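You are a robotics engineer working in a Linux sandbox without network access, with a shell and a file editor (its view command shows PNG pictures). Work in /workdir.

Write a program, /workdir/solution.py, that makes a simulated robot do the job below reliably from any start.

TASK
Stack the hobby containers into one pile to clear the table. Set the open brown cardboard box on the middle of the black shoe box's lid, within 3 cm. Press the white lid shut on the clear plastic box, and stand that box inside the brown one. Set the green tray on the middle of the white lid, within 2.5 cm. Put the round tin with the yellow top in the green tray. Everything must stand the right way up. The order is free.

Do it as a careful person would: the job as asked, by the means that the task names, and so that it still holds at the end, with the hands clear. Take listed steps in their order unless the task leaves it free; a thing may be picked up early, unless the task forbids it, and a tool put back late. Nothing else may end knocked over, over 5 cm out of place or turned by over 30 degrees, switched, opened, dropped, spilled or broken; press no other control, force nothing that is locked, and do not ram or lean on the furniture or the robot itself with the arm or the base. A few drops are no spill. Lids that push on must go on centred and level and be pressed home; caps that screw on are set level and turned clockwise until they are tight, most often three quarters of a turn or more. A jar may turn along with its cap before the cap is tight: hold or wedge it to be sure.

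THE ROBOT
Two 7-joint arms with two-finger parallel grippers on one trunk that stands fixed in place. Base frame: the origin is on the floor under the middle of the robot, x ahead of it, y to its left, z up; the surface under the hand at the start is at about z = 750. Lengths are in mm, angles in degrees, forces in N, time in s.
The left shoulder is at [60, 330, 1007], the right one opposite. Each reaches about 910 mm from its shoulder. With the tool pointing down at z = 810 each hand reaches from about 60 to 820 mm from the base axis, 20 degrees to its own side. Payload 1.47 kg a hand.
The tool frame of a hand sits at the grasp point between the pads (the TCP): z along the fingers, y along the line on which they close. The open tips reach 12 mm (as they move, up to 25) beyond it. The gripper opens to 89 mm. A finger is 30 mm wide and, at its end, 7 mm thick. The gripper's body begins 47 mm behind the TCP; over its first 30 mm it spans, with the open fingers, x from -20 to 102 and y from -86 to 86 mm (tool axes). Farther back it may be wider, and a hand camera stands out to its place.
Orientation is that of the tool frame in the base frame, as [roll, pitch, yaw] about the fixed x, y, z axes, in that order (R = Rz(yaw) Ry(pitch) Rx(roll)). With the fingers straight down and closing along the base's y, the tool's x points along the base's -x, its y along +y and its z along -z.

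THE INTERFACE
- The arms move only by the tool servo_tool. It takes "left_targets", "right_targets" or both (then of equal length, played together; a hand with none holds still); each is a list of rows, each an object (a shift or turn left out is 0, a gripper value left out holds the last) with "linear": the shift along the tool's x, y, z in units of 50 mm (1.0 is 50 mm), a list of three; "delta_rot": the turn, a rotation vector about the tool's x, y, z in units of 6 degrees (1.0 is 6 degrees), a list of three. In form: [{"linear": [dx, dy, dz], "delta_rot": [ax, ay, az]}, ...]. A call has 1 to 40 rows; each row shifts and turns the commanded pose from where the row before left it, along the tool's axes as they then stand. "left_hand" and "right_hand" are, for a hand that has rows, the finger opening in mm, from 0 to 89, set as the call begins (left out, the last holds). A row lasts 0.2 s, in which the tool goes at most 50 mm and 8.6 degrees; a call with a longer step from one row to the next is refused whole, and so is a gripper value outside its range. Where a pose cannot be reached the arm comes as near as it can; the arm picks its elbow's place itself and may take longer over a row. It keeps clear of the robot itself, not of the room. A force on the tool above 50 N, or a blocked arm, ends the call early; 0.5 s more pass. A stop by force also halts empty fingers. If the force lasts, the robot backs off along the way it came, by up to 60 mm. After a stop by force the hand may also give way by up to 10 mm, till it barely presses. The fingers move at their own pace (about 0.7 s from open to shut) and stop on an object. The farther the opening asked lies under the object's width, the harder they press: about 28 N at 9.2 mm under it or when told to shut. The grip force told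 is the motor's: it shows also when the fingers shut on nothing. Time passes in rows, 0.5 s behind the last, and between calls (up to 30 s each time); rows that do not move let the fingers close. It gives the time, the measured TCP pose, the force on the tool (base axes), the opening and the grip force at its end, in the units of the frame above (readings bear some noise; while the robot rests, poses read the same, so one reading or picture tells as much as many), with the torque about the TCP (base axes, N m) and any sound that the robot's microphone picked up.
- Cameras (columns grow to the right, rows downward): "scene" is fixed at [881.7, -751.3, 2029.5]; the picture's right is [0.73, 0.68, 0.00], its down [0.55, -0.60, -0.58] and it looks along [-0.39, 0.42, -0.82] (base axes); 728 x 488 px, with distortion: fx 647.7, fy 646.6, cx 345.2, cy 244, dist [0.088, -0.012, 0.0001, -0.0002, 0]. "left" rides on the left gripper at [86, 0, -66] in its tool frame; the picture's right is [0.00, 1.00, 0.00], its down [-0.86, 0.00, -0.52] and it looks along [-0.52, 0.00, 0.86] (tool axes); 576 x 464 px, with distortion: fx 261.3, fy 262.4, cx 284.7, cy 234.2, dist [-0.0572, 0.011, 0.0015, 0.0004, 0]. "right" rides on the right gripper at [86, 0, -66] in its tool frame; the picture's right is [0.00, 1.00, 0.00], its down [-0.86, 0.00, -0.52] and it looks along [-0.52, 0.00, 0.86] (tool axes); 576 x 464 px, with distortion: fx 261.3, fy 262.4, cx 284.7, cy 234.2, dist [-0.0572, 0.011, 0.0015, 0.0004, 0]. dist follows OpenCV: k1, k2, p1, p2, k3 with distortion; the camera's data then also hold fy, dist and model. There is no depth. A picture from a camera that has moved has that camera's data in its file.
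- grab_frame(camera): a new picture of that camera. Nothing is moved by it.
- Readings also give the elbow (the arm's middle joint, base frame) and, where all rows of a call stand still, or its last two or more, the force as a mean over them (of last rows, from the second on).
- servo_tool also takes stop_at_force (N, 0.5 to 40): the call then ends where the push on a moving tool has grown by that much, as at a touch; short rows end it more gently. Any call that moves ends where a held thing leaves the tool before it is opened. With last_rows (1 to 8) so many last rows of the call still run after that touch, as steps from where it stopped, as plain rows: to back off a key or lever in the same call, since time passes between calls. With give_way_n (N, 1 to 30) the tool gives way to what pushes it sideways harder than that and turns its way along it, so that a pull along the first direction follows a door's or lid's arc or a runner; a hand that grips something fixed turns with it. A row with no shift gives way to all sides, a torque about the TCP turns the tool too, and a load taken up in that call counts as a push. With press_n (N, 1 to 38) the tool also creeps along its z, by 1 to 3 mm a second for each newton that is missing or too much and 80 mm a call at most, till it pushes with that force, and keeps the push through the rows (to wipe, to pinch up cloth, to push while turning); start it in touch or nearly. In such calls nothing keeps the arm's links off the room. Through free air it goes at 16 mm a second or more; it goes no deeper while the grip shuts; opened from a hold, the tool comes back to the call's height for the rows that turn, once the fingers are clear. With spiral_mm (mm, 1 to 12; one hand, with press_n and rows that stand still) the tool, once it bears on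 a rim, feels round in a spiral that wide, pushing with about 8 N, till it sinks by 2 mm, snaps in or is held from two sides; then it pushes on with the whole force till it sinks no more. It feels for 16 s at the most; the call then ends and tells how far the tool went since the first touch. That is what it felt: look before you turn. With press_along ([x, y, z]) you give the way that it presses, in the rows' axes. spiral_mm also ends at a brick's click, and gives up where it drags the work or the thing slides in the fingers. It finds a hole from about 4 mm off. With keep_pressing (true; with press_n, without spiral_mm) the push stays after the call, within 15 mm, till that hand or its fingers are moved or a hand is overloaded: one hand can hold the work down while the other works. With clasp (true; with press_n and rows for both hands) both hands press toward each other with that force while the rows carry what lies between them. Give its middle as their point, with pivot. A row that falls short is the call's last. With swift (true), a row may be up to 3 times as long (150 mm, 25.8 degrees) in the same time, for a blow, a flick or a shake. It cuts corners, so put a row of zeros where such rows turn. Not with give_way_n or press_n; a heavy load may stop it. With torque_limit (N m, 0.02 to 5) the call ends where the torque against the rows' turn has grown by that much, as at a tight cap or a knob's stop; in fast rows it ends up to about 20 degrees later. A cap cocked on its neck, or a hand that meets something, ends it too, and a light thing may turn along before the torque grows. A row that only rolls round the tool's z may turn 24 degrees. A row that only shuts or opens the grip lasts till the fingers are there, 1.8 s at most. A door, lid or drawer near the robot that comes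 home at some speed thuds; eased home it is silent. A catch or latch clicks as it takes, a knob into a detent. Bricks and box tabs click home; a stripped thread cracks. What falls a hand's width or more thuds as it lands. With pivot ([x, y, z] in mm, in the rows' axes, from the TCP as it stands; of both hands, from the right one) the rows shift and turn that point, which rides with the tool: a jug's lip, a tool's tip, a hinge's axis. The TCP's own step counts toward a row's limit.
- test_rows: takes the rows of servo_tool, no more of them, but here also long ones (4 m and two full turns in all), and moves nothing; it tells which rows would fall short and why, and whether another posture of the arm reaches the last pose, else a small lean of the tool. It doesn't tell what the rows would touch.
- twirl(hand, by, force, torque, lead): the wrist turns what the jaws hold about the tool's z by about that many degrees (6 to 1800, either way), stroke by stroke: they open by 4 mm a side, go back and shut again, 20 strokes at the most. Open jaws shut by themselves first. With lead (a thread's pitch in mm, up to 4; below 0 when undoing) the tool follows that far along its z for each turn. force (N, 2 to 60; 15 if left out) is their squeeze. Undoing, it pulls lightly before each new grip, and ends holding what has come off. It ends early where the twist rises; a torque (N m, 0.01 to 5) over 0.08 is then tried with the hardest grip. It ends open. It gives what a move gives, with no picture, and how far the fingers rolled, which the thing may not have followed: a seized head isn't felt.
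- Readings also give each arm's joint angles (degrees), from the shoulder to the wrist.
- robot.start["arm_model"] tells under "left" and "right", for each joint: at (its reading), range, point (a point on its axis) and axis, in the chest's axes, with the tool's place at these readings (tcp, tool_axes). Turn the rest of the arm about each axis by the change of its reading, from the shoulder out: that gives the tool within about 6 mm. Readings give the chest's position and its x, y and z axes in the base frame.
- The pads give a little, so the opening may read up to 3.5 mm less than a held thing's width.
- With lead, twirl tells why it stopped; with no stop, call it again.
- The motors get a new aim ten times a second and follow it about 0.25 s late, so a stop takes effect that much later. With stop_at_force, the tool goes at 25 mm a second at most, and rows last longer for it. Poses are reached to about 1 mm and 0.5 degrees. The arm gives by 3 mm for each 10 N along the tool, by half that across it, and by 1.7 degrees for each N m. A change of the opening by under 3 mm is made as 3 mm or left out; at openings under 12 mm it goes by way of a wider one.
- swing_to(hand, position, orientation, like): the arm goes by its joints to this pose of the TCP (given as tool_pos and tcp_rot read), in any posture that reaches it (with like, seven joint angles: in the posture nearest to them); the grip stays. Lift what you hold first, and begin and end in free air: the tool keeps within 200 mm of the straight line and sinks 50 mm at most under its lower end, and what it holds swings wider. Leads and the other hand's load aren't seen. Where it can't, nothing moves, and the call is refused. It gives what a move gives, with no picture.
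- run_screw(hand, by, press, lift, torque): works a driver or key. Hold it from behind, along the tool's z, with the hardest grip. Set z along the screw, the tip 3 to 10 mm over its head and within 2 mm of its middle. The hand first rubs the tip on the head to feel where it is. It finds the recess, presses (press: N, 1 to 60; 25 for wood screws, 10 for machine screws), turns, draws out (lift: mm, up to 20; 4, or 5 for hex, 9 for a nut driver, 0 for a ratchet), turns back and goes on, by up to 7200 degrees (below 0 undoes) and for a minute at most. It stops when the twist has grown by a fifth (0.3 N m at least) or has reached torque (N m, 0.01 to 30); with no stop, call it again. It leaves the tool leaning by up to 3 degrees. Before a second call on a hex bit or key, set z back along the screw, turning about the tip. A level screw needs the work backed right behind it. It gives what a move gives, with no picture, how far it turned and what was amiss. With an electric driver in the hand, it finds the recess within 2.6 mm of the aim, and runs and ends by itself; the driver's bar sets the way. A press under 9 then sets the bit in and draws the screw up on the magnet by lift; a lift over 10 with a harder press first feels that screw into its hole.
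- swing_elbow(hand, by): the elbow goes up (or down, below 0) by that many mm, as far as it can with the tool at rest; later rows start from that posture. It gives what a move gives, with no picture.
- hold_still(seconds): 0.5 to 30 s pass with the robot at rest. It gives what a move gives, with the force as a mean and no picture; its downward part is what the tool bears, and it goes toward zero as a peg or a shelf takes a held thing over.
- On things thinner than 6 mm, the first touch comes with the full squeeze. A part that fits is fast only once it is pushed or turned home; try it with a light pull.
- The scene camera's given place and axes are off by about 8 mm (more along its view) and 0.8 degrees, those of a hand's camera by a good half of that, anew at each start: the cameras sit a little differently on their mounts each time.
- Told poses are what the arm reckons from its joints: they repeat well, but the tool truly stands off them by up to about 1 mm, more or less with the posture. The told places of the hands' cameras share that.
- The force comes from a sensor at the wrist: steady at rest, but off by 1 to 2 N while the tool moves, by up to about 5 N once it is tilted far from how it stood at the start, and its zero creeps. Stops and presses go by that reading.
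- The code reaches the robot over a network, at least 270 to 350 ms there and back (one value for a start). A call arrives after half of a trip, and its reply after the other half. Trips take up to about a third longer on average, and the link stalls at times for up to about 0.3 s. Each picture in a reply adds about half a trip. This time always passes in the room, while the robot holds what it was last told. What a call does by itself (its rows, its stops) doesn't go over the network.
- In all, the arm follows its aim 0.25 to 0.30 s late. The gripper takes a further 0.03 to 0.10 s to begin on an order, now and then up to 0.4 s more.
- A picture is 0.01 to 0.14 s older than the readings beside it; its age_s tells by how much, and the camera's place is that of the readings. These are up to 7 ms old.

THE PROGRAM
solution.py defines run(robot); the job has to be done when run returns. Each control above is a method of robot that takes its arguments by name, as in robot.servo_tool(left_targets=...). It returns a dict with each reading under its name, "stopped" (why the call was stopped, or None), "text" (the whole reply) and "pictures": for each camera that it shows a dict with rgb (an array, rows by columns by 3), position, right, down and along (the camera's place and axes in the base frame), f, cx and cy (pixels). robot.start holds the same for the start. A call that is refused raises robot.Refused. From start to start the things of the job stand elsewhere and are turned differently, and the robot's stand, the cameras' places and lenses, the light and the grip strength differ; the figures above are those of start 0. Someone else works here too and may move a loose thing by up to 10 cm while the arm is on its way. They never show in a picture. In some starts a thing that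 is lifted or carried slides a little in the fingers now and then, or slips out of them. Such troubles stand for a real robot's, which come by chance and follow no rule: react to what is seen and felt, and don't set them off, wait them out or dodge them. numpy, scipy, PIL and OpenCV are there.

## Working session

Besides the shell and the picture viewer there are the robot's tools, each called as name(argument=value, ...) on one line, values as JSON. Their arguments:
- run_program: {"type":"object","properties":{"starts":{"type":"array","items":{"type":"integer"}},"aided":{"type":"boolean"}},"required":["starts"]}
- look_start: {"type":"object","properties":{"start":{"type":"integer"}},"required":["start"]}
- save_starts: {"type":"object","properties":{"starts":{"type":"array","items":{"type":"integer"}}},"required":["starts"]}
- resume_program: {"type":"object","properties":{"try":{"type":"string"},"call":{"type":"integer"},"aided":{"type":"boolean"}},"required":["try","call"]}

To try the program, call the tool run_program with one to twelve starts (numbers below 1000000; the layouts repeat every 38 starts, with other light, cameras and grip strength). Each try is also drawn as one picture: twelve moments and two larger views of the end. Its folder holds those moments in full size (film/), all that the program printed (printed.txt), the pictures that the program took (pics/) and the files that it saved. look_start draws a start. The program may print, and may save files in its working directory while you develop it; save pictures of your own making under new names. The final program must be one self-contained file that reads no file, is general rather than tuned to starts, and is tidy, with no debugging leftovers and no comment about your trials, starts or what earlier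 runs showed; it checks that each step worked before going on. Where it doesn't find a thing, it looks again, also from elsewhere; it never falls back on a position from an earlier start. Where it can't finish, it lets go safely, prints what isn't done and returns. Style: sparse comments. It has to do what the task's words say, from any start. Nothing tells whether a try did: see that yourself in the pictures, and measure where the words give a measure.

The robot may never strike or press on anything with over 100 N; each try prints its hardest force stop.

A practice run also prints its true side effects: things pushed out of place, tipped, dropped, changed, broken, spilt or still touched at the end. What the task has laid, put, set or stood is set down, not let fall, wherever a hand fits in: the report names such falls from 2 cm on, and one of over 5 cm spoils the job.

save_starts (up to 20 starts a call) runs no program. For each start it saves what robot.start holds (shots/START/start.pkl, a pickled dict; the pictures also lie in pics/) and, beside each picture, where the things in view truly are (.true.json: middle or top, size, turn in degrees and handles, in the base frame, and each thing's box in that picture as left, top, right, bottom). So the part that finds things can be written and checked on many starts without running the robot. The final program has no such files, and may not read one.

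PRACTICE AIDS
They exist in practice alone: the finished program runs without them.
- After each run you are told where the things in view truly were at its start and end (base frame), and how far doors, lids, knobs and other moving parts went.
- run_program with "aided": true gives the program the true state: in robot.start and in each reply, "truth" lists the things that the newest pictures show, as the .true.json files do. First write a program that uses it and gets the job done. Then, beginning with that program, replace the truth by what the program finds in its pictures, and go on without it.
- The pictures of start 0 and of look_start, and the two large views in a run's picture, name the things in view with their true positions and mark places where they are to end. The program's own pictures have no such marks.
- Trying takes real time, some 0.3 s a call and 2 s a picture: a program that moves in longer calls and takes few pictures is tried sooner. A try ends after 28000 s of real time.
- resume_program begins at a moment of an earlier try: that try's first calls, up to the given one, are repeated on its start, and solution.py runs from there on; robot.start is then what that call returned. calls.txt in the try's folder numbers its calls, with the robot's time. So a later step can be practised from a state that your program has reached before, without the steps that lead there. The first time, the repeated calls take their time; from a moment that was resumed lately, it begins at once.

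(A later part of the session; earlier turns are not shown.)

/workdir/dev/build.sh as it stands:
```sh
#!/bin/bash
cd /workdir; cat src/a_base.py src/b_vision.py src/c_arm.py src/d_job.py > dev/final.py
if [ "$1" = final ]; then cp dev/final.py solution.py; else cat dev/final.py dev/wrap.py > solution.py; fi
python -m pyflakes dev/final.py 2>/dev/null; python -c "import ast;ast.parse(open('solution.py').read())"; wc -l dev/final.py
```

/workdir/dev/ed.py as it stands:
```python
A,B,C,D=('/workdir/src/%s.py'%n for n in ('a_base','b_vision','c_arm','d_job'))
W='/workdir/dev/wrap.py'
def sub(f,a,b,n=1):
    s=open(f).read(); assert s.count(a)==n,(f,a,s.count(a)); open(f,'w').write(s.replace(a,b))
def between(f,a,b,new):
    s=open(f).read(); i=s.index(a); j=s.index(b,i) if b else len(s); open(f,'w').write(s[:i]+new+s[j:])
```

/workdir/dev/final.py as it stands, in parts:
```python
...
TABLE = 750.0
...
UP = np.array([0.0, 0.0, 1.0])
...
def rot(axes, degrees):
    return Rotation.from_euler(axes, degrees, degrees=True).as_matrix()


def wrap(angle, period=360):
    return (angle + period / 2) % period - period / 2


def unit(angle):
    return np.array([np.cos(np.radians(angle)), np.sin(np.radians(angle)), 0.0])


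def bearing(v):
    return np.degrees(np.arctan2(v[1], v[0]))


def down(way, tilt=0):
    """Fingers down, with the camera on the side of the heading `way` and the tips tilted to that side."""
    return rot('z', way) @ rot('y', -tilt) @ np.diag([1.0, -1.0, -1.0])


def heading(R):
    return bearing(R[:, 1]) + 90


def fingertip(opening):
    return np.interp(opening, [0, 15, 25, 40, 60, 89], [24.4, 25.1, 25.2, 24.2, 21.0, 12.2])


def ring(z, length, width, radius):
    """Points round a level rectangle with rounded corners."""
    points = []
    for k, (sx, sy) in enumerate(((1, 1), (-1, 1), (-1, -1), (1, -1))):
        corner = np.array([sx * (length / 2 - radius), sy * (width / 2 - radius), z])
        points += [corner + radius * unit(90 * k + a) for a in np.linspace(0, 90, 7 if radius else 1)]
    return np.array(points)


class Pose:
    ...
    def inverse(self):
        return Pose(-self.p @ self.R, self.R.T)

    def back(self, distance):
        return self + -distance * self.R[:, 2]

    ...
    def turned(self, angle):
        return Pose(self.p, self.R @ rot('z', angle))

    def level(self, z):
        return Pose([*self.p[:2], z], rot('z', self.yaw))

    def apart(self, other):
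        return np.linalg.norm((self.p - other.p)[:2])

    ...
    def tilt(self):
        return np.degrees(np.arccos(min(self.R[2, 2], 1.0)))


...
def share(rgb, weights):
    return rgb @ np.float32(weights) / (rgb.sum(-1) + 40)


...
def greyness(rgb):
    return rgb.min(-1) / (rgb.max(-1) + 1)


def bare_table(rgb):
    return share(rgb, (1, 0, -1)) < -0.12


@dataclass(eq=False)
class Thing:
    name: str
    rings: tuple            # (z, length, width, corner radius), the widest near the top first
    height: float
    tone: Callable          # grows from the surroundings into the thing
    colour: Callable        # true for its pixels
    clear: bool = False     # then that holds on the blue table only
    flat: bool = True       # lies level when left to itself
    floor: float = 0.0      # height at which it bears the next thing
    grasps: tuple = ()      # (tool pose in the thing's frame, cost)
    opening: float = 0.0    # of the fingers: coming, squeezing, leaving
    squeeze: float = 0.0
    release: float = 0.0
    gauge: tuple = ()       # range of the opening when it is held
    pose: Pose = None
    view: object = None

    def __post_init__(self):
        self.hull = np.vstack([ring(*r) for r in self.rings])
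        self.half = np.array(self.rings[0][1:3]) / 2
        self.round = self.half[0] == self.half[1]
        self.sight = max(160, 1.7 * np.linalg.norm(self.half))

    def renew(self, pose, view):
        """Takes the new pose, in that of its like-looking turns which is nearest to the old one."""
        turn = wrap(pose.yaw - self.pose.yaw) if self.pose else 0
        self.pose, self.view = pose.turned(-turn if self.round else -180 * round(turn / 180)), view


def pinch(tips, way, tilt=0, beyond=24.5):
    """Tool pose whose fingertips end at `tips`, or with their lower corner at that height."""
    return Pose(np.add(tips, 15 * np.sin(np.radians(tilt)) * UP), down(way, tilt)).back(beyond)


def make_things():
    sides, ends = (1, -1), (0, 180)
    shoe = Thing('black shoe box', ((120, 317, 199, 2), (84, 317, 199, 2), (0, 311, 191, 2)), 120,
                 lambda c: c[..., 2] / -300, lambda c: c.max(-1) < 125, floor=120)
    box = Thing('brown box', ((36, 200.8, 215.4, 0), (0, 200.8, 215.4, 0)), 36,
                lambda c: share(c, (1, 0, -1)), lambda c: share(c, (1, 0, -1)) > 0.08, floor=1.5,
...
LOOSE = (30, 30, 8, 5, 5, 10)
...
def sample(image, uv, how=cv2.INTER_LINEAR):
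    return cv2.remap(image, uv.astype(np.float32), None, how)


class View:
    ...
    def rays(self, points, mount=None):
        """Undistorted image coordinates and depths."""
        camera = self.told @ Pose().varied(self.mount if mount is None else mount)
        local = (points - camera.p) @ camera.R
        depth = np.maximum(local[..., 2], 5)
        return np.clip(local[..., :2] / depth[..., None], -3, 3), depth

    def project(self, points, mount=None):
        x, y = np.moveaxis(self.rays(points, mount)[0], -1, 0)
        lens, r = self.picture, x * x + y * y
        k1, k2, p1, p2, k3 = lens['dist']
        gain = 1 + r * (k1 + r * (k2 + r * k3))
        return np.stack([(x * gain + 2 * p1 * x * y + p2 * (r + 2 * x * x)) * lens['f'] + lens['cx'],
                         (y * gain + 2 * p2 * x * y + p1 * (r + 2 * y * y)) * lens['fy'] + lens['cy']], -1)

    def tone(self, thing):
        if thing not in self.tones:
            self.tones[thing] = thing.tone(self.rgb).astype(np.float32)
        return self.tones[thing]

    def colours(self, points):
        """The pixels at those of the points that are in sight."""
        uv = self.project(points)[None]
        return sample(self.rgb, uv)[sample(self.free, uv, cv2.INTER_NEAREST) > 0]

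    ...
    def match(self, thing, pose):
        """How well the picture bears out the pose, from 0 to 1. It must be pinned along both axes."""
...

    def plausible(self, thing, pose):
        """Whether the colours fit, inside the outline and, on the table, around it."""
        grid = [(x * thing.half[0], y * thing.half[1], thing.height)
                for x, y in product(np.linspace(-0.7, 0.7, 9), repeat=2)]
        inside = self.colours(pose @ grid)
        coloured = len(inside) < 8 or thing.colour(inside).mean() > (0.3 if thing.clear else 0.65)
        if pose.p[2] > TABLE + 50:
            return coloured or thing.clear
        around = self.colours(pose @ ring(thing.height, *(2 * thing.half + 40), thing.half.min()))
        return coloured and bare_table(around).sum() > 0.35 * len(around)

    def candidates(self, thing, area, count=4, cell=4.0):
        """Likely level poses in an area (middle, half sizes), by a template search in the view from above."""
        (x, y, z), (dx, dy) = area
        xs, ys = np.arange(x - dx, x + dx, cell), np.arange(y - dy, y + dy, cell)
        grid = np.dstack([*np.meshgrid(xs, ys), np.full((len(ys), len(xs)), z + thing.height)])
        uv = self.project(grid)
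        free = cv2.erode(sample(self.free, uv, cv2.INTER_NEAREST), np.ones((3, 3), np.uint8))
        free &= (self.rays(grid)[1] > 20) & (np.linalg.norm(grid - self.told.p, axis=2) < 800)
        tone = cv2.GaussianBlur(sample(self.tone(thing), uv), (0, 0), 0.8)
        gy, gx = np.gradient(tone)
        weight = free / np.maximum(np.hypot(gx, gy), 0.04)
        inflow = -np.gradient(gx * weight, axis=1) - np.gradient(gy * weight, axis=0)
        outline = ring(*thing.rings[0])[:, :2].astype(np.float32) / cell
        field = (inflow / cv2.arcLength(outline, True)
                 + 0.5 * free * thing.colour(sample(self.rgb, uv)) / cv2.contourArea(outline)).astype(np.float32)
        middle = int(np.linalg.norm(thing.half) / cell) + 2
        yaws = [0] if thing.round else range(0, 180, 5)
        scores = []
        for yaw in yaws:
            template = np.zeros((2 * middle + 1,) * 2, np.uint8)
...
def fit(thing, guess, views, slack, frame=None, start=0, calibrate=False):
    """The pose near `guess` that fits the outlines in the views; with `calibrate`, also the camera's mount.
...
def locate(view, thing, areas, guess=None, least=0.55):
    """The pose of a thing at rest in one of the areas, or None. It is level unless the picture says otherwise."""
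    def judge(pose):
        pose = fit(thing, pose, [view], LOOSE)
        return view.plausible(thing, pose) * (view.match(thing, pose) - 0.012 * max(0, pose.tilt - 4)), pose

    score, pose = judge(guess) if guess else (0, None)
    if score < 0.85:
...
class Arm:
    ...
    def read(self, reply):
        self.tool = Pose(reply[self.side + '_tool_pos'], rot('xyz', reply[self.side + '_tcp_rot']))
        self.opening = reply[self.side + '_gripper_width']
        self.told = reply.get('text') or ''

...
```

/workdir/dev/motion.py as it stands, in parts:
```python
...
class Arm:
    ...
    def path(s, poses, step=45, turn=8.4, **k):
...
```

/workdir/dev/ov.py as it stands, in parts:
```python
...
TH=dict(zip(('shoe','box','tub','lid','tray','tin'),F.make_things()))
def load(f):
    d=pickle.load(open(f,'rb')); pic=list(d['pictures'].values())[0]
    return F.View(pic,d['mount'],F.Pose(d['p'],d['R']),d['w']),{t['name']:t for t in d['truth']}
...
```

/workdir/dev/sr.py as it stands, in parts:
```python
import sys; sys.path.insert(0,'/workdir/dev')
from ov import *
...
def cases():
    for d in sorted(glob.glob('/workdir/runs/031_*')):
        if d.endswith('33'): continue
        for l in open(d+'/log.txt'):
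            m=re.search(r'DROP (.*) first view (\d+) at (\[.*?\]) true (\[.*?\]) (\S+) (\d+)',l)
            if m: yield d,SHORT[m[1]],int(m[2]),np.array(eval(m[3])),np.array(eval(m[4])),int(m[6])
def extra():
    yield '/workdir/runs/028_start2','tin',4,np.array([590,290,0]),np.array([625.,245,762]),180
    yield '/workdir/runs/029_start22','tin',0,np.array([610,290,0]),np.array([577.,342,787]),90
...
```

```bash
cd /workdir && cp -r src dev/src_v1 && cp dev/final.py dev/final_v1.py && python - <<'EOF'
import sys; sys.path.insert(0,'/workdir/dev')
from ed import *
sub(A,"def heading(R):\n    return bearing(R[:, 1]) + 90\n",'''def heading(R):
    """The tool's turn about the vertical, leaving its lean aside."""
    return bearing((R[0, 0] - R[1, 1], R[1, 0] + R[0, 1]))
''')
sub(A,"def ring(z,",'''def hand(opening):
    """Points on the fingers, then on the rest of the hand and the wrist, each with the room that it wants."""
    y, z = opening / 2, fingertip(opening)
    finger = ((0, 0), (6, 0), (12, 0), (0, 14), (13, 14), (0, 28), (14, 28), (0, 42), (18, 42))
    body = [(x, y + 26, z - 52) for x in (-10, 10)] + [(x, 52 + 0.4 * opening, -66) for x in (-8, 8)]
    body += [*product((-24, 4, 32), (0, 26, 52), [-47]), *product((-36, 36), (25, 50), (-95, -140)),
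             (-56, 16, -80), (-56, 16, -122), (76, 15, -78), (100, 15, -62), (110, 15, -80), (60, 5, -105)]
    wrist = [(*(40 * unit(a))[:2], back) for a, back in product(range(0, 181, 45), (-180, -235, -290))]
    half = ([(x, y + out, z - up, 2) for x, (out, up) in product((-15, 0, 15), finger)]
            + [(*p, 9) for p in body] + [(*p, 25) for p in wrist])
    return np.array([(x, s * y, z, room) for x, y, z, room in half for s in (1, -1)])


def ring(z,''')
sub(A,'''    def apart(self, other):''','''    def flipped(self, height):
        """The same place for a thing of that height, the other way up."""
        return self @ Pose(height * UP, rot('x', 180))

    def apart(self, other):''')
sub(A,"np.arccos(min(self.R[2, 2], 1.0))","np.arccos(np.clip(self.R[2, 2], -1, 1))")
between(A,"@dataclass(eq=False)\nclass Thing",None,'''@dataclass(eq=False)
class Grasp:
    pose: Pose              # of the tool, in the thing's frame
    opening: float          # of the fingers: coming, leaving
    release: float
    gauge: tuple            # range of the opening when the thing is held
    cost: float = 0.0
    squeeze: float = 0.0
    shallow: bool = False   # on a rim so low that the inner finger has to bear on the thing


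@dataclass(eq=False)
class Thing:
    name: str
    rings: tuple            # (z, length, width, corner radius), the widest near the top first
    height: float
    tone: Callable          # grows from the surroundings into the thing
    colour: Callable        # true for its pixels
    clear: bool = False     # then that holds on the blue table only
    shiny: bool = False     # then tone and colour are those of its top, and the rest is metal
    flat: bool = True       # lies level when left to itself
    floor: float = 0.0      # height at which it bears the next thing
    cavity: tuple = ()      # heights between which it is hollow
    grasps: tuple = ()      # for taking it to the pile
    rescues: tuple = ()     # for taking it however it has fallen
    pose: Pose = None
    view: object = None
    astray: bool = False    # may lie anywhere, any way up
    placed: bool = False

    def __post_init__(self):
        self.hull = np.vstack([ring(*r) for r in self.rings])
        self.body = np.vstack([self.hull, ring(0, *self.rings[-1][1:])])
        self.half = np.array(self.rings[0][1:3]) / 2
        self.round = self.half[0] == self.half[1]
        self.sight = max(160, 1.7 * np.linalg.norm(self.half))

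    def renew(self, pose, view):
        """Takes the new pose, in that of its like-looking turns which is nearest to the old one."""
        turn = wrap(pose.yaw - self.pose.yaw) if self.pose else 0
        self.pose, self.view = pose.turned(-turn if self.round else -180 * round(turn / 180)), view

    def beside(self, points):
        """How far the points lie outside the thing's walls, and their heights in its frame."""
        local, corner = self.pose.inverse() @ points, self.rings[0][3]
        out, z = abs(local[:, :2]) - self.half + corner, local[:, 2]
        taper = (self.half[0] - self.rings[-1][1] / 2) * np.clip(1 - z / self.height, 0, 1)
        return np.linalg.norm(np.maximum(out, 0), axis=1) + np.minimum(out.max(1), 0) - corner + taper, z

    def distance(self, points):
        side, z = self.beside(points)
        outside = np.max([side, z - self.height, -z], 0)
        if not self.cavity:
            return outside
        return np.maximum(outside, np.min([-side - 2, z - self.cavity[0], self.cavity[1] - z], 0))

    def hint(self, rgb):
        """True for pixels that may be the thing's, whichever way up it lies."""
        if self.shiny:
            return share(rgb, (1, 0, -1)) > -0.02
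        return self.colour(rgb) | (self.clear & ~bare_table(rgb))

    def contrast(self, inside, outside):
        step = (inside - outside)[..., 0] / 250 if self.shiny else self.tone(inside) - self.tone(outside)
        return np.clip(step / 0.1, -1, 1) * (0.2 + 0.8 * self.hint(inside))


def pinch(tips, way, tilt=0, beyond=24.5, lead=0):
    """Tool pose whose fingertips end at `tips`, or with their lower corner at that height and `lead` ahead."""
    lean = np.sin(np.radians(tilt))
    return Pose(tips + 15 * abs(lean) * UP + lead * lean * unit(way), down(way, tilt)).back(beyond)


def by_faces(tips, way):
    """The two tool poses that point along the heading `way` and close on a thing's top and underside."""
    return [Pose(tips, down(way, 90) @ rot('z', turn)).back(24.5) for turn in (90, -90)]


def walls(x, y):
    """The middles of four walls, each with both headings that run along it."""
    return [(rot('z', 90 * k) @ [(x, y)[k % 2], 0, 0], 90 * (k + s)) for k, s in product(range(4), (1, -1))]


def make_things():
    sides, ends = (1, -1), (0, 180)
    shoe = Thing('black shoe box', ((120, 317, 199, 2), (84, 317, 199, 2), (0, 311, 191, 2)), 120,
                 lambda c: c[..., 2] / -300, lambda c: c.max(-1) < 125, floor=120)

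    def box_grasps(*tilts):
        return [Grasp(pinch(p + 20 * unit(h) + 11.5 * UP, h, t), 40, 30, (0.8, 6), abs(t))
                for (p, h), t in product(walls(98, 105.5), tilts)]

    box = Thing('brown box', ((36, 200.8, 215.4, 0), (0, 200.8, 215.4, 0)), 36,
                lambda c: share(c, (1, 0, -1)), lambda c: share(c, (1, 0, -1)) > 0.08, floor=1.5, cavity=(1.5, 99),
                grasps=box_grasps(0), rescues=box_grasps(0, 25))

    # The clear box's wall leans outward, and only a deep pinch along it carries the box level.
    tub = Thing('clear box', ((59.5, 162.4, 90.3, 25.5), (61, 161.4, 89.3, 25.5), (0, 140, 68, 15.5)), 61,
                paleness, lambda c: (greyness(c) > 0.35) & (share(c, (1, 0, -1)) < -0.04), clear=True,
                floor=60.5, cavity=(1.5, 199),
                grasps=[Grasp(Pose([0, s * 37.2, 34], rot('x', -6 * s) @ down(h)), 34, 30, (1.2, 7))
                        for s, h in product(sides, ends)])
    tub.rescues = (
        tub.grasps
        + [Grasp(Pose([s * 77, 0, 50], rot('y', 8 * s)) @ pinch(-24 * UP, h, t, lead=18), 34, 30, (1.2, 11), 30)
           for s, h, t in product(sides, (90, 270), (0, 25, 45, -25, -45))]
        + [Grasp(Pose().flipped(61) @ pinch(36 * UP, h, t, 17, lead=-35), 89, 89, (64, 82), 20, 50)
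           for h, t in product(ends, (0, 30, 50, 65, 78, -30, -50))])

    lid = Thing('white lid', ((15.5, 170.2, 98.2, 30), (17, 165.2, 93.2, 27.5), (0.5, 170.2, 98.2, 30)), 17,
                paleness, lambda c: (greyness(c) > 0.78) & (c.min(-1) > 115), flat=False, floor=17, cavity=(-99, 12),
                grasps=[Grasp(pinch([0, s * 42.5, 13.5], h), 26, 20, (10, 15), shallow=True)
                        for s, h in product(sides, ends)])
    lid.rescues = (
        [Grasp(pinch(p + 13.5 * UP, h), 26, 20, (10, 15), 60 * (h % 180 > 0), shallow=True)
         for p, h in walls(78.5, 42.5)]
        + [Grasp(Pose().flipped(17) @ pinch(p + 7 * UP, h, t, lead=8), 28, 28, (1, 9))
           for (p, h), t in product(walls(84, 48), (0, 25, 45, 56, 64, -25))]
        + [Grasp(pose, 46, 46, (8, 30), 40) for p, h in walls(60, 24)[::2]
           for shift in ((0, -45, 45) if p[1] ** 2 > 1 else (0,))
           for pose in by_faces(p + [shift, 0, 8], h + 90)])

    def tray_grasps(spots, tilts, cost):
        return [Grasp(pinch(p + 4.5 * UP, h, t, lead=-60 * (h % 180 == 0)), 26, 20, (0.8, 6), cost * abs(t))
                for (p, h), t in product(spots, tilts)]

    rims = walls(63.5, 43.5)
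    tray = Thing('green tray', ((16, 129, 89.2, 0), (0, 129, 89.2, 0)), 16,
                 lambda c: share(c, (-1, 2, -1)), lambda c: share(c, (-1, 2, -1)) > 0.1, floor=1.5, cavity=(1.5, 99),
                 grasps=tray_grasps([(p, h) for p, h in rims if h % 180 == 0], (0, 12, 22, 32, 40), 6),
                 rescues=tray_grasps(rims, (0, 25, 45, -25))
                 + [Grasp(pose, 46, 46, (8, 19), 40) for p, h in walls(40, 20)[::2]
                    for pose in by_faces(p + 8 * UP, h + 90)]) if False else None
    return shoe, box, tub, lid, tray, tin
''')
between(A,"    def tray_grasps(spots",None,'''    def tray_grasps(spots, tilts, cost, lead):
        return [Grasp(pinch(p + 4.5 * UP, h, t, lead=lead), 26, 20, (0.8, 6), cost * abs(t))
                for (p, h), t in product(spots, tilts)]

    rims = walls(63.5, 43.5)
    tray = Thing('green tray', ((16, 129, 89.2, 0), (0, 129, 89.2, 0)), 16,
                 lambda c: share(c, (-1, 2, -1)), lambda c: share(c, (-1, 2, -1)) > 0.1, floor=1.5, cavity=(1.5, 99),
                 grasps=tray_grasps([(p, h) for p, h in rims if h % 180 == 0], (0, 12, 22, 32, 40), 6, -60))
    tray.rescues = (tray_grasps(rims, (0, 25, 45, -25), 1, 8)
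                    + [Grasp(pose, 46, 46, (8, 19), 40) for p, h in walls(40, 20)[::2]
                       for pose in by_faces(p + 8 * UP, h + 90)])

    ways = range(0, 360, 15)
    tin = Thing('round tin', ((23.7, 75.8, 75.8, 37.9),), 24,
                lambda c: share(c, (0.6, 0.6, -1.2)), lambda c: share(c, (0.5, 0.5, -1)) > 0.12, shiny=True,
                grasps=[Grasp(pinch(3.5 * UP, h, t, 17), 89, 86, (71, 78), 6 * t, 60)
                        for h, t in product(ways, (0, 12, 22))])
    tin.rescues = (
        [Grasp(side @ pinch(z * UP, h, t, 17, lead=14), 89, 89, (68, 78), 4 * z, 60)
         for side, z, h, t in product((Pose(), Pose().flipped(24)), (3.5, 11), ways, (0, 25, 45, 60, -25, -40))]
        + [Grasp(pose, 50, 50, (19, 27), 60, 10) for h in ways for pose in by_faces(12 * UP, h)])
    return shoe, box, tub, lid, tray, tin


''')

# ---- vision
sub(B,"def plausible(self, thing, pose):\n        \"\"\"Whether the colours fit, inside the outline and, on the table, around it.\"\"\"","def plausible(self, thing, pose, expected=False):\n        \"\"\"Whether the colours fit inside the outline and, for a thing found anew on the table, around it.\"\"\"")
between(B,"        around = self.colours(pose @ ring(","    def candidates(",'''        around = self.colours(pose @ ring(thing.height, *(2 * thing.half + 40), thing.half.min()))
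        return coloured and (expected or bare_table(around).sum() > 0.27 * len(around))

    def shows_table(self, points):
        """True for points behind which the bare table is seen, so that nothing can be there."""
        uv = self.project(points)[None]
        return (bare_table(sample(self.rgb, uv)) & (sample(self.free, uv, cv2.INTER_NEAREST) > 0))[0]

    def outlines(self, hulls, count=48):
        """Pixels round the outline of each of many sets of points, and the outward normals there."""
        uv = self.project(hulls).astype(np.float32)
        compass = np.float32([unit(a)[:2] for a in range(0, 361, 15)])
        loop = np.take_along_axis(uv, (uv @ compass.T).argmax(1)[..., None], 1)
        length = np.cumsum(np.linalg.norm(np.diff(loop, axis=1, prepend=loop[:, :1]), axis=2) + 1e-3, 1)
        lap = 2 * np.arange(len(loop))[:, None]
        known, wanted = (lap + length / length[:, -1:]).ravel(), lap + (np.arange(count) + 0.5) / count
        here, ahead = (np.dstack([np.interp(wanted + d, known, loop[..., k].ravel()) for k in (0, 1)])
                       for d in (0, 0.002))
        along = (ahead - here) / (np.linalg.norm(ahead - here, axis=2, keepdims=True) + 1e-9)
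        return here, along[..., ::-1] * [1, -1]

''')
sub(B,'''    def judge(pose):
        pose = fit(thing, pose, [view], LOOSE)
        return view.plausible(thing, pose) * (view.match(thing, pose) - 0.012 * max(0, pose.tilt - 4)), pose
''','''    def judge(pose):
        pose = fit(thing, pose, [view], LOOSE)
        expected = guess is not None and pose.apart(guess) < 25
        return view.plausible(thing, pose, expected) * (view.match(thing, pose) - 0.012 * max(0, pose.tilt - 4)), pose
''')
s=open(B).read().rstrip('\n')+'''


def agreement(thing, views, middles, turns, reach):
    """For many poses at once, how much contrast the views show across the outline, `reach` mm each way."""
    corners = thing.body[::1 + len(thing.body) // 40] - thing.height / 2 * UP
    hulls = middles[:, None] + corners @ turns.transpose(0, 2, 1)
    score = -0.03 * np.maximum(0, TABLE - 3 - hulls[..., 2].min(1))
    if thing.shiny:
        # Only metal that faces upward stands out; the rest mirrors the table.
        upward = turns[:, 2] @ (corners / abs(corners).max(0)).T
        hulls = np.where(upward[..., None] > -0.1, hulls, np.take_along_axis(hulls, upward.argmax(1)[:, None, None], 1))
    for view in views:
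        uv, normals = view.outlines(hulls)
        step = normals * np.maximum(1.2, reach * view.picture['f'] / view.rays(middles)[1])[:, None, None]
        contrast = thing.contrast(sample(view.rgb, uv - step), sample(view.rgb, uv + step))
        score += np.where(sample(view.free, uv, cv2.INTER_NEAREST), contrast, 0.2).mean(1) / len(views)
    return score


def search(thing, views, middle, spread):
    """The score and pose of a thing that may lie any way up, by a random search that narrows in."""
    random = np.random.default_rng(0)
    middles = middle + np.multiply(spread, random.uniform(-1, 1, (32000, 3)))
    votes = sum(thing.hint(sample(view.rgb, view.project(middles)[None]))[0].astype(float) for view in views)
    middles = middles[np.argsort(-(votes + 1.5 * random.random(len(votes))) * (middles[:, 2] > TABLE))[:6000]]
    angles = random.uniform(0, 360, middles.shape)
    angles[:, 1] = random.choice([0, 0, 40, 65, 90, 115, 140, 180, 180], len(angles)) + random.normal(0, 10, len(angles))
    turns = Rotation.from_euler('zxz', angles, degrees=True)
    for keep, reach in zip(np.geomspace(400, 3, 14).astype(int), np.geomspace(14, 1.2, 14)):
        brood = max(1, min(200, 3000 // len(middles)))
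        parents = np.repeat(np.arange(len(middles)), brood)
        steps = reach * random.uniform(0.2, 1.2, (len(parents), 1)) * random.normal(size=(2, len(parents), 3))
        steps[:, ::brood] = 0
        middles = middles[parents] + 0.7 * steps[0]
        turns = Rotation.from_rotvec(steps[1] / thing.half.mean()) * turns[parents]
        scores = agreement(thing, views, middles, turns.as_matrix(), reach).reshape(-1, brood)
        best = np.argsort(-scores.max(1))[:keep]
        chosen = best * brood + scores.argmax(1)[best]
        middles, turns = middles[chosen], turns[chosen]
    return scores.max(), Pose(middles[0], turns[0].as_matrix()).back(thing.height / 2)


def shows_tabs(lid, pose, views):
    """Whether the two tabs of a lid's underside stand out above what the pose takes for its top."""
    tabs = pose @ list(product((-84.5, 84.5), np.linspace(-18, 18, 5), (20, 22, 24, 26)))
    grey = []
    for view in views:
        outline = cv2.convexHull(view.project(pose @ lid.hull).astype(np.float32))
        beyond = [cv2.pointPolygonTest(outline, uv.tolist(), True) < -1.8 for uv in view.project(tabs)]
        white = view.colours(pose @ ring(14, 100, 50, 20))
        if any(beyond) and len(white):
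            pixels = view.colours(tabs[beyond])
            grey += list((greyness(pixels) > 0.6) & (pixels.min(-1) > 0.55 * np.median(white.min(-1))))
    return sum(grey) > 0.45 * len(grey) + 2


def yellowness(tin, pose, views):
    """How yellow the face is that the pose takes for the tin's top; None if no view has it in sight."""
    face = pose @ np.vstack([ring(24, d, d, d / 2) for d in (20, 50)])
    sights = [view.told.p - face.mean(0) for view in views]
    pixels = [view.colours(face) for view, sight in zip(views, sights) if sight @ pose.R[:, 2] > 0.1 * np.linalg.norm(sight)]
    return np.median(tin.tone(np.vstack(pixels))) if sum(map(len, pixels)) else None


'''
open(B,'w').write(s)
EOF
cat > dev/t8.py <<'EOF'
import sys; sys.path.insert(0,'/workdir/dev')
from sr import cases,extra,tile,load,TH,glob,time,np,cv2
import final as F
for d,n,k,at,ct,tilt in [*cases(),*extra()]:
    if len(sys.argv)>1 and n not in sys.argv[1:]: continue
    V=[load(glob.glob(d+'/s%03d_*'%(k+i))[0])[0] for i in (range(6) if '031' in d else (3,1,2,0,1,2))]; t=TH[n]; t0=time.time()
    s,p=F.search(t,V[:3],np.array([*at[:2],860]),(330,330,120)); c=p@[0,0,t.height/2]
    s2,p2=F.search(t,V[3:],c,35); c2=p2@[0,0,t.height/2]
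    up=p2 if p2.tilt<90 else p2.flipped(t.height)
    x=F.shows_tabs(t,up,V[3:]) if n=='lid' else [F.yellowness(t,q,V[3:]) for q in (up,up.flipped(24))] if n=='tin' else ''
    print(d[-2:],n,'true t',tilt,'| far %.2f'%s,(c-ct).round(),'t%.0f'%p.tilt,'| near %.2f'%s2,(c2-ct).round(1),'t%.0f'%p2.tilt,'%.1fs'%(time.time()-t0),x,flush=True)
EOF
dev/build.sh; python dev/t8.py
```

```text
1121 dev/final.py
24 lid true t 10 | far 0.87 [-1. -2.  1.] t178 | near 1.00 [-0.1 -1.5  1.4] t12 4.2s False
24 tray true t 6 | far 0.98 [-1. -1. -2.] t172 | near 1.00 [ 0.  -0.2 -1.8] t6 2.1s 
24 tin true t 144 | far 0.91 [ 0. -0. -2.] t145 | near 0.92 [ 0.2  0.9 -1.5] t143 1.9s [np.float32(0.09764279), None]
25 box true t 36 | far 0.53 [ 9. -0. -8.] t146 | near 0.71 [-0.4 -2.2 -2.5] t36 2.1s 
26 box true t 0 | far 0.76 [-2.  0. -0.] t1 | near 0.96 [ 0.1 -0.3 -2.6] t0 2.2s 
26 tub true t 180 | far 0.86 [-2.  4.  5.] t176 | near 0.99 [0.2 0.7 1.4] t179 4.2s 
26 tray true t 180 | far 1.00 [-1.  2.  3.] t177 | near 1.00 [0. 1. 2.] t2 2.2s 
26 tin true t 0 | far 1.00 [-0. -0.  1.] t5 | near 1.00 [ 1.  -1.7 -2.4] t177 2.2s [np.float32(0.27299798), None]
27 lid true t 178 | far 0.87 [-1. -2. 10.] t8 | near 0.88 [1.4 1.2 5.3] t1 4.5s False
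27 tray true t 1 | far 0.99 [-0.  0.  5.] t178 | near 1.00 [0.4 0.8 0.2] t177 2.2s 
27 tin true t 0 | far 0.99 [ 1.  0. -3.] t176 | near 0.97 [-0.4  0.4 -3.3] t3 2.2s [np.float32(0.26552522), None]
28 box true t 0 | far 0.68 [ 2. -2. -3.] t2 | near 0.71 [-2.1 -2.  -0.3] t179 2.3s 
28 tray true t 0 | far 0.98 [-1.  0.  0.] t179 | near 0.99 [-1.1  0.1  0.7] t178 2.3s 
28 tin true t 0 | far 1.00 [-2.  2. -1.] t172 | near 1.00 [-0.2  0.9 -0.2] t174 2.1s [np.float32(0.259037), None]
29 tub true t 80 | far 0.89 [-0.  1. -3.] t84 | near 0.97 [ 0.   0.4 -1.6] t80 4.2s 
29 tin true t 0 | far 1.00 [ 0.  1. -2.] t2 | near 1.00 [ 0.3 -0.2 -2.4] t3 2.1s [np.float32(0.23470789), None]
30 tub true t 81 | far 0.62 [  89. -205. -123.] t161 | near 0.50 [  80.  -191.7  -93. ] t142 4.2s 
30 tray true t 1 | far 0.99 [-2. -1.  4.] t2 | near 1.00 [-1.1 -0.8  1.1] t2 2.3s 
30 tin true t 180 | far 0.88 [-2. -0. -2.] t179 | near 0.87 [-2.1  0.4 -3. ] t179 2.1s [np.float32(0.06417522), None]
32 box true t 28 | far 0.55 [-3. -3. -5.] t25 | near 0.75 [ 0.6 -1.9 -3.9] t28 2.1s 
t2 tin true t 180 | far 0.86 [-0. -2. -2.] t1 | near 0.85 [-0.2 -1.4 -2.6] t1 2.0s [np.float32(0.07446837), None]
22 tin true t 90 | far 0.70 [-4. -5. -0.] t81 | near 0.68 [-5.4 -5.  -0.8] t100 2.1s [np.float32(0.18227118), None]
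```

```bash
cd /workdir && ls && ls dev && wc -l src/* dev/src_v1/* && cat src/a_base.py
```

```text
dev
pics
runs
shots
solution.py
src
start0
base.py
build.sh
call.sh
e1.py
e10.py
e11.py
e12.py
e13.py
e14.py
e2.py
e20.py
e21.py
e22.py
e23.py
e3.py
e4.py
e5.py
e6.py
e7.py
e8.py
e9.py
ed.py
evs.py
final.py
final_v1.py
geo.py
lg.sh
m.png
m1.png
m2.png
m3.png
mo.py
mont.py
motion.py
mp.py
ov.py
p1.py
pk.py
rs.py
sr.py
src_v1
sum.py
sum.sh
t1.out
t1.py
t2.py
t3.py
t4.py
t5.py
t6.py
t7.py
t8.py
tab.py
tab2.py
util.py
v0.py
v1.py
wrap.py
zm.py
  295 src/a_base.py
  313 src/b_vision.py
  147 src/c_arm.py
  366 src/d_job.py
  196 dev/src_v1/a_base.py
  232 dev/src_v1/b_vision.py
  147 dev/src_v1/c_arm.py
  366 dev/src_v1/d_job.py
 2062 total
"""Stacks the hobby containers on the shoe box.

Things are found by fitting their outlines to the hand cameras' pictures, and are set down by touch.
Lengths are in mm, angles in degrees. A thing's frame sits at the middle of its underside.
"""
from dataclasses import dataclass
from itertools import product
from typing import Callable

import cv2
import numpy as np
from scipy.spatial.transform import Rotation

TABLE = 750.0
SAFE_Z = 1030.0
STRETCH = 635.0
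UP = np.array([0.0, 0.0, 1.0])
STILL = [{'linear': [0, 0, 0]}]


class Unfinished(Exception):
    """The job cannot be taken further."""


class Setback(Exception):
    """A step went wrong and may be tried again."""


# ---------------------------------------------------------------- geometry

def rot(axes, degrees):
    return Rotation.from_euler(axes, degrees, degrees=True).as_matrix()


def wrap(angle, period=360):
    return (angle + period / 2) % period - period / 2


def unit(angle):
    return np.array([np.cos(np.radians(angle)), np.sin(np.radians(angle)), 0.0])


def bearing(v):
    return np.degrees(np.arctan2(v[1], v[0]))


def down(way, tilt=0):
    """Fingers down, with the camera on the side of the heading `way` and the tips tilted to that side."""
    return rot('z', way) @ rot('y', -tilt) @ np.diag([1.0, -1.0, -1.0])


def heading(R):
    """The tool's turn about the vertical, leaving its lean aside."""
    return bearing((R[0, 0] - R[1, 1], R[1, 0] + R[0, 1]))


def fingertip(opening):
    return np.interp(opening, [0, 15, 25, 40, 60, 89], [24.4, 25.1, 25.2, 24.2, 21.0, 12.2])


def hand(opening):
    """Points on the fingers, then on the rest of the hand and the wrist, each with the room that it wants."""
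    y, z = opening / 2, fingertip(opening)
    finger = ((0, 0), (6, 0), (12, 0), (0, 14), (13, 14), (0, 28), (14, 28), (0, 42), (18, 42))
    body = [(x, y + 26, z - 52) for x in (-10, 10)] + [(x, 52 + 0.4 * opening, -66) for x in (-8, 8)]
    body += [*product((-24, 4, 32), (0, 26, 52), [-47]), *product((-36, 36), (25, 50), (-95, -140)),
             (-56, 16, -80), (-56, 16, -122), (76, 15, -78), (100, 15, -62), (110, 15, -80), (60, 5, -105)]
    wrist = [(*(40 * unit(a))[:2], back) for a, back in product(range(0, 181, 45), (-180, -235, -290))]
    half = ([(x, y + out, z - up, 2) for x, (out, up) in product((-15, 0, 15), finger)]
            + [(*p, 9) for p in body] + [(*p, 25) for p in wrist])
    return np.array([(x, s * y, z, room) for x, y, z, room in half for s in (1, -1)])


def ring(z, length, width, radius):
    """Points round a level rectangle with rounded corners."""
    points = []
    for k, (sx, sy) in enumerate(((1, 1), (-1, 1), (-1, -1), (1, -1))):
        corner = np.array([sx * (length / 2 - radius), sy * (width / 2 - radius), z])
        points += [corner + radius * unit(90 * k + a) for a in np.linspace(0, 90, 7 if radius else 1)]
    return np.array(points)


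class Pose:
    def __init__(self, p=(0, 0, 0), R=np.eye(3)):
        self.p, self.R = np.array(p, float), R

    def __matmul__(self, other):
        if isinstance(other, Pose):
            return Pose(self @ other.p, self.R @ other.R)
        return self.p + np.asarray(other, float) @ self.R.T

    def __add__(self, shift):
        return Pose(self.p + shift, self.R)

    def inverse(self):
        return Pose(-self.p @ self.R, self.R.T)

    def back(self, distance):
        return self + -distance * self.R[:, 2]

    def at_height(self, z):
        return self + (z - self.p[2]) * UP

    def varied(self, change):
        return Pose(self.p + change[:3], Rotation.from_rotvec(change[3:], degrees=True).as_matrix() @ self.R)

    def turned(self, angle):
        return Pose(self.p, self.R @ rot('z', angle))

    def level(self, z):
        return Pose([*self.p[:2], z], rot('z', self.yaw))

    def flipped(self, height):
        """The same place for a thing of that height, the other way up."""
        return self @ Pose(height * UP, rot('x', 180))

    def apart(self, other):
        return np.linalg.norm((self.p - other.p)[:2])

    def angle_to(self, other):
        return np.degrees(Rotation.from_matrix(self.R.T @ other.R).magnitude())

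    @property
    def yaw(self):
        return bearing(self.R[:, 0])

    @property
    def tilt(self):
        return np.degrees(np.arccos(np.clip(self.R[2, 2], -1, 1)))


# ---------------------------------------------------------------- the things

def share(rgb, weights):
    return rgb @ np.float32(weights) / (rgb.sum(-1) + 40)


def paleness(rgb):
    return rgb.min(-1) / 200


def greyness(rgb):
    return rgb.min(-1) / (rgb.max(-1) + 1)


def bare_table(rgb):
    return share(rgb, (1, 0, -1)) < -0.12


@dataclass(eq=False)
class Grasp:
    pose: Pose              # of the tool, in the thing's frame
    opening: float          # of the fingers: coming, leaving
    release: float
    gauge: tuple            # range of the opening when the thing is held
    cost: float = 0.0
    squeeze: float = 0.0
    shallow: bool = False   # on a rim so low that the inner finger has to bear on the thing


@dataclass(eq=False)
class Thing:
    name: str
    rings: tuple            # (z, length, width, corner radius), the widest near the top first
    height: float
    tone: Callable          # grows from the surroundings into the thing
    colour: Callable        # true for its pixels
    clear: bool = False     # then that holds on the blue table only
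    shiny: bool = False     # then tone and colour are those of its top, and the rest is metal
    flat: bool = True       # lies level when left to itself
    floor: float = 0.0      # height at which it bears the next thing
    cavity: tuple = ()      # heights between which it is hollow
    grasps: tuple = ()      # for taking it to the pile
    rescues: tuple = ()     # for taking it however it has fallen
    pose: Pose = None
    view: object = None
    astray: bool = False    # may lie anywhere, any way up
    placed: bool = False

    def __post_init__(self):
        self.hull = np.vstack([ring(*r) for r in self.rings])
        self.body = np.vstack([self.hull, ring(0, *self.rings[-1][1:])])
        self.half = np.array(self.rings[0][1:3]) / 2
        self.round = self.half[0] == self.half[1]
        self.sight = max(160, 1.7 * np.linalg.norm(self.half))

    def renew(self, pose, view):
        """Takes the new pose, in that of its like-looking turns which is nearest to the old one."""
        turn = wrap(pose.yaw - self.pose.yaw) if self.pose else 0
        self.pose, self.view = pose.turned(-turn if self.round else -180 * round(turn / 180)), view

    def beside(self, points):
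        """How far the points lie outside the thing's walls, and their heights in its frame."""
        local, corner = self.pose.inverse() @ points, self.rings[0][3]
        out, z = abs(local[:, :2]) - self.half + corner, local[:, 2]
        taper = (self.half[0] - self.rings[-1][1] / 2) * np.clip(1 - z / self.height, 0, 1)
        return np.linalg.norm(np.maximum(out, 0), axis=1) + np.minimum(out.max(1), 0) - corner + taper, z

    def distance(self, points):
        side, z = self.beside(points)
        outside = np.max([side, z - self.height, -z], 0)
        if not self.cavity:
            return outside
        return np.maximum(outside, np.min([-side - 2, z - self.cavity[0], self.cavity[1] - z], 0))

    def hint(self, rgb):
        """True for pixels that may be the thing's, whichever way up it lies."""
        if self.shiny:
            return share(rgb, (1, 0, -1)) > -0.02
        return self.colour(rgb) | (self.clear & ~bare_table(rgb))

    def contrast(self, inside, outside):
        step = (inside - outside)[..., 0] / 250 if self.shiny else self.tone(inside) - self.tone(outside)
        return np.clip(step / 0.1, -1, 1) * (0.2 + 0.8 * self.hint(inside))


def pinch(tips, way, tilt=0, beyond=24.5, lead=0):
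    """Tool pose whose fingertips end at `tips`, or with their lower corner at that height and `lead` ahead."""
    lean = np.sin(np.radians(tilt))
    return Pose(tips + 15 * abs(lean) * UP + lead * lean * unit(way), down(way, tilt)).back(beyond)


def by_faces(tips, way):
    """The two tool poses that point along the heading `way` and close on a thing's top and underside."""
    return [Pose(tips, down(way, 90) @ rot('z', turn)).back(24.5) for turn in (90, -90)]


def walls(x, y):
    """The middles of four walls, each with both headings that run along it."""
    return [(rot('z', 90 * k) @ [(x, y)[k % 2], 0, 0], 90 * (k + s)) for k, s in product(range(4), (1, -1))]


def make_things():
    sides, ends = (1, -1), (0, 180)
    shoe = Thing('black shoe box', ((120, 317, 199, 2), (84, 317, 199, 2), (0, 311, 191, 2)), 120,
                 lambda c: c[..., 2] / -300, lambda c: c.max(-1) < 125, floor=120)

    def box_grasps(*tilts):
        return [Grasp(pinch(p + 20 * unit(h) + 11.5 * UP, h, t), 40, 30, (0.8, 6), abs(t))
                for (p, h), t in product(walls(98, 105.5), tilts)]

    box = Thing('brown box', ((36, 200.8, 215.4, 0), (0, 200.8, 215.4, 0)), 36,
                lambda c: share(c, (1, 0, -1)), lambda c: share(c, (1, 0, -1)) > 0.08, floor=1.5, cavity=(1.5, 99),
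                grasps=box_grasps(0), rescues=box_grasps(0, 25))

    # The clear box's wall leans outward, and only a deep pinch along it carries the box level.
    tub = Thing('clear box', ((59.5, 162.4, 90.3, 25.5), (61, 161.4, 89.3, 25.5), (0, 140, 68, 15.5)), 61,
                paleness, lambda c: (greyness(c) > 0.35) & (share(c, (1, 0, -1)) < -0.04), clear=True,
                floor=60.5, cavity=(1.5, 199),
                grasps=[Grasp(Pose([0, s * 37.2, 34], rot('x', -6 * s) @ down(h)), 34, 30, (1.2, 7))
                        for s, h in product(sides, ends)])
    tub.rescues = (
        tub.grasps
        + [Grasp(Pose([s * 77, 0, 50], rot('y', 8 * s)) @ pinch(-24 * UP, h, t, lead=18), 34, 30, (1.2, 11), 30)
           for s, h, t in product(sides, (90, 270), (0, 25, 45, -25, -45))]
        + [Grasp(Pose().flipped(61) @ pinch(36 * UP, h, t, 17, lead=-35), 89, 89, (64, 82), 20, 50)
           for h, t in product(ends, (0, 30, 50, 65, 78, -30, -50))])

    lid = Thing('white lid', ((15.5, 170.2, 98.2, 30), (17, 165.2, 93.2, 27.5), (0.5, 170.2, 98.2, 30)), 17,
                paleness, lambda c: (greyness(c) > 0.78) & (c.min(-1) > 115), flat=False, floor=17, cavity=(-99, 12),
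                grasps=[Grasp(pinch([0, s * 42.5, 13.5], h), 26, 20, (10, 15), shallow=True)
                        for s, h in product(sides, ends)])
    lid.rescues = (
        [Grasp(pinch(p + 13.5 * UP, h), 26, 20, (10, 15), 60 * (h % 180 > 0), shallow=True)
         for p, h in walls(78.5, 42.5)]
        + [Grasp(Pose().flipped(17) @ pinch(p + 7 * UP, h, t, lead=8), 28, 28, (1, 9))
           for (p, h), t in product(walls(84, 48), (0, 25, 45, 56, 64, -25))]
        + [Grasp(pose, 46, 46, (8, 30), 40) for p, h in walls(60, 24)[::2]
           for shift in ((0, -45, 45) if p[1] ** 2 > 1 else (0,))
           for pose in by_faces(p + [shift, 0, 8], h + 90)])

    def tray_grasps(spots, tilts, cost, lead):
        return [Grasp(pinch(p + 4.5 * UP, h, t, lead=lead), 26, 20, (0.8, 6), cost * abs(t))
                for (p, h), t in product(spots, tilts)]

    rims = walls(63.5, 43.5)
    tray = Thing('green tray', ((16, 129, 89.2, 0), (0, 129, 89.2, 0)), 16,
                 lambda c: share(c, (-1, 2, -1)), lambda c: share(c, (-1, 2, -1)) > 0.1, floor=1.5, cavity=(1.5, 99),
                 grasps=tray_grasps([(p, h) for p, h in rims if h % 180 == 0], (0, 12, 22, 32, 40), 6, -60))
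    tray.rescues = (tray_grasps(rims, (0, 25, 45, -25), 1, 8)
                    + [Grasp(pose, 46, 46, (8, 19), 40) for p, h in walls(40, 20)[::2]
                       for pose in by_faces(p + 8 * UP, h + 90)])

    ways = range(0, 360, 15)
    tin = Thing('round tin', ((23.7, 75.8, 75.8, 37.9),), 24,
                lambda c: share(c, (0.6, 0.6, -1.2)), lambda c: share(c, (0.5, 0.5, -1)) > 0.12, shiny=True,
                grasps=[Grasp(pinch(3.5 * UP, h, t, 17), 89, 86, (71, 78), 6 * t, 60)
                        for h, t in product(ways, (0, 12, 22))])
    tin.rescues = (
        [Grasp(side @ pinch(z * UP, h, t, 17, lead=14), 89, 89, (68, 78), 4 * z, 60)
         for side, z, h, t in product((Pose(), Pose().flipped(24)), (3.5, 11), ways, (0, 25, 45, 60, -25, -40))]
        + [Grasp(pose, 50, 50, (19, 27), 60, 10) for h in ways for pose in by_faces(12 * UP, h)])
    return shoe, box, tub, lid, tray, tin
```

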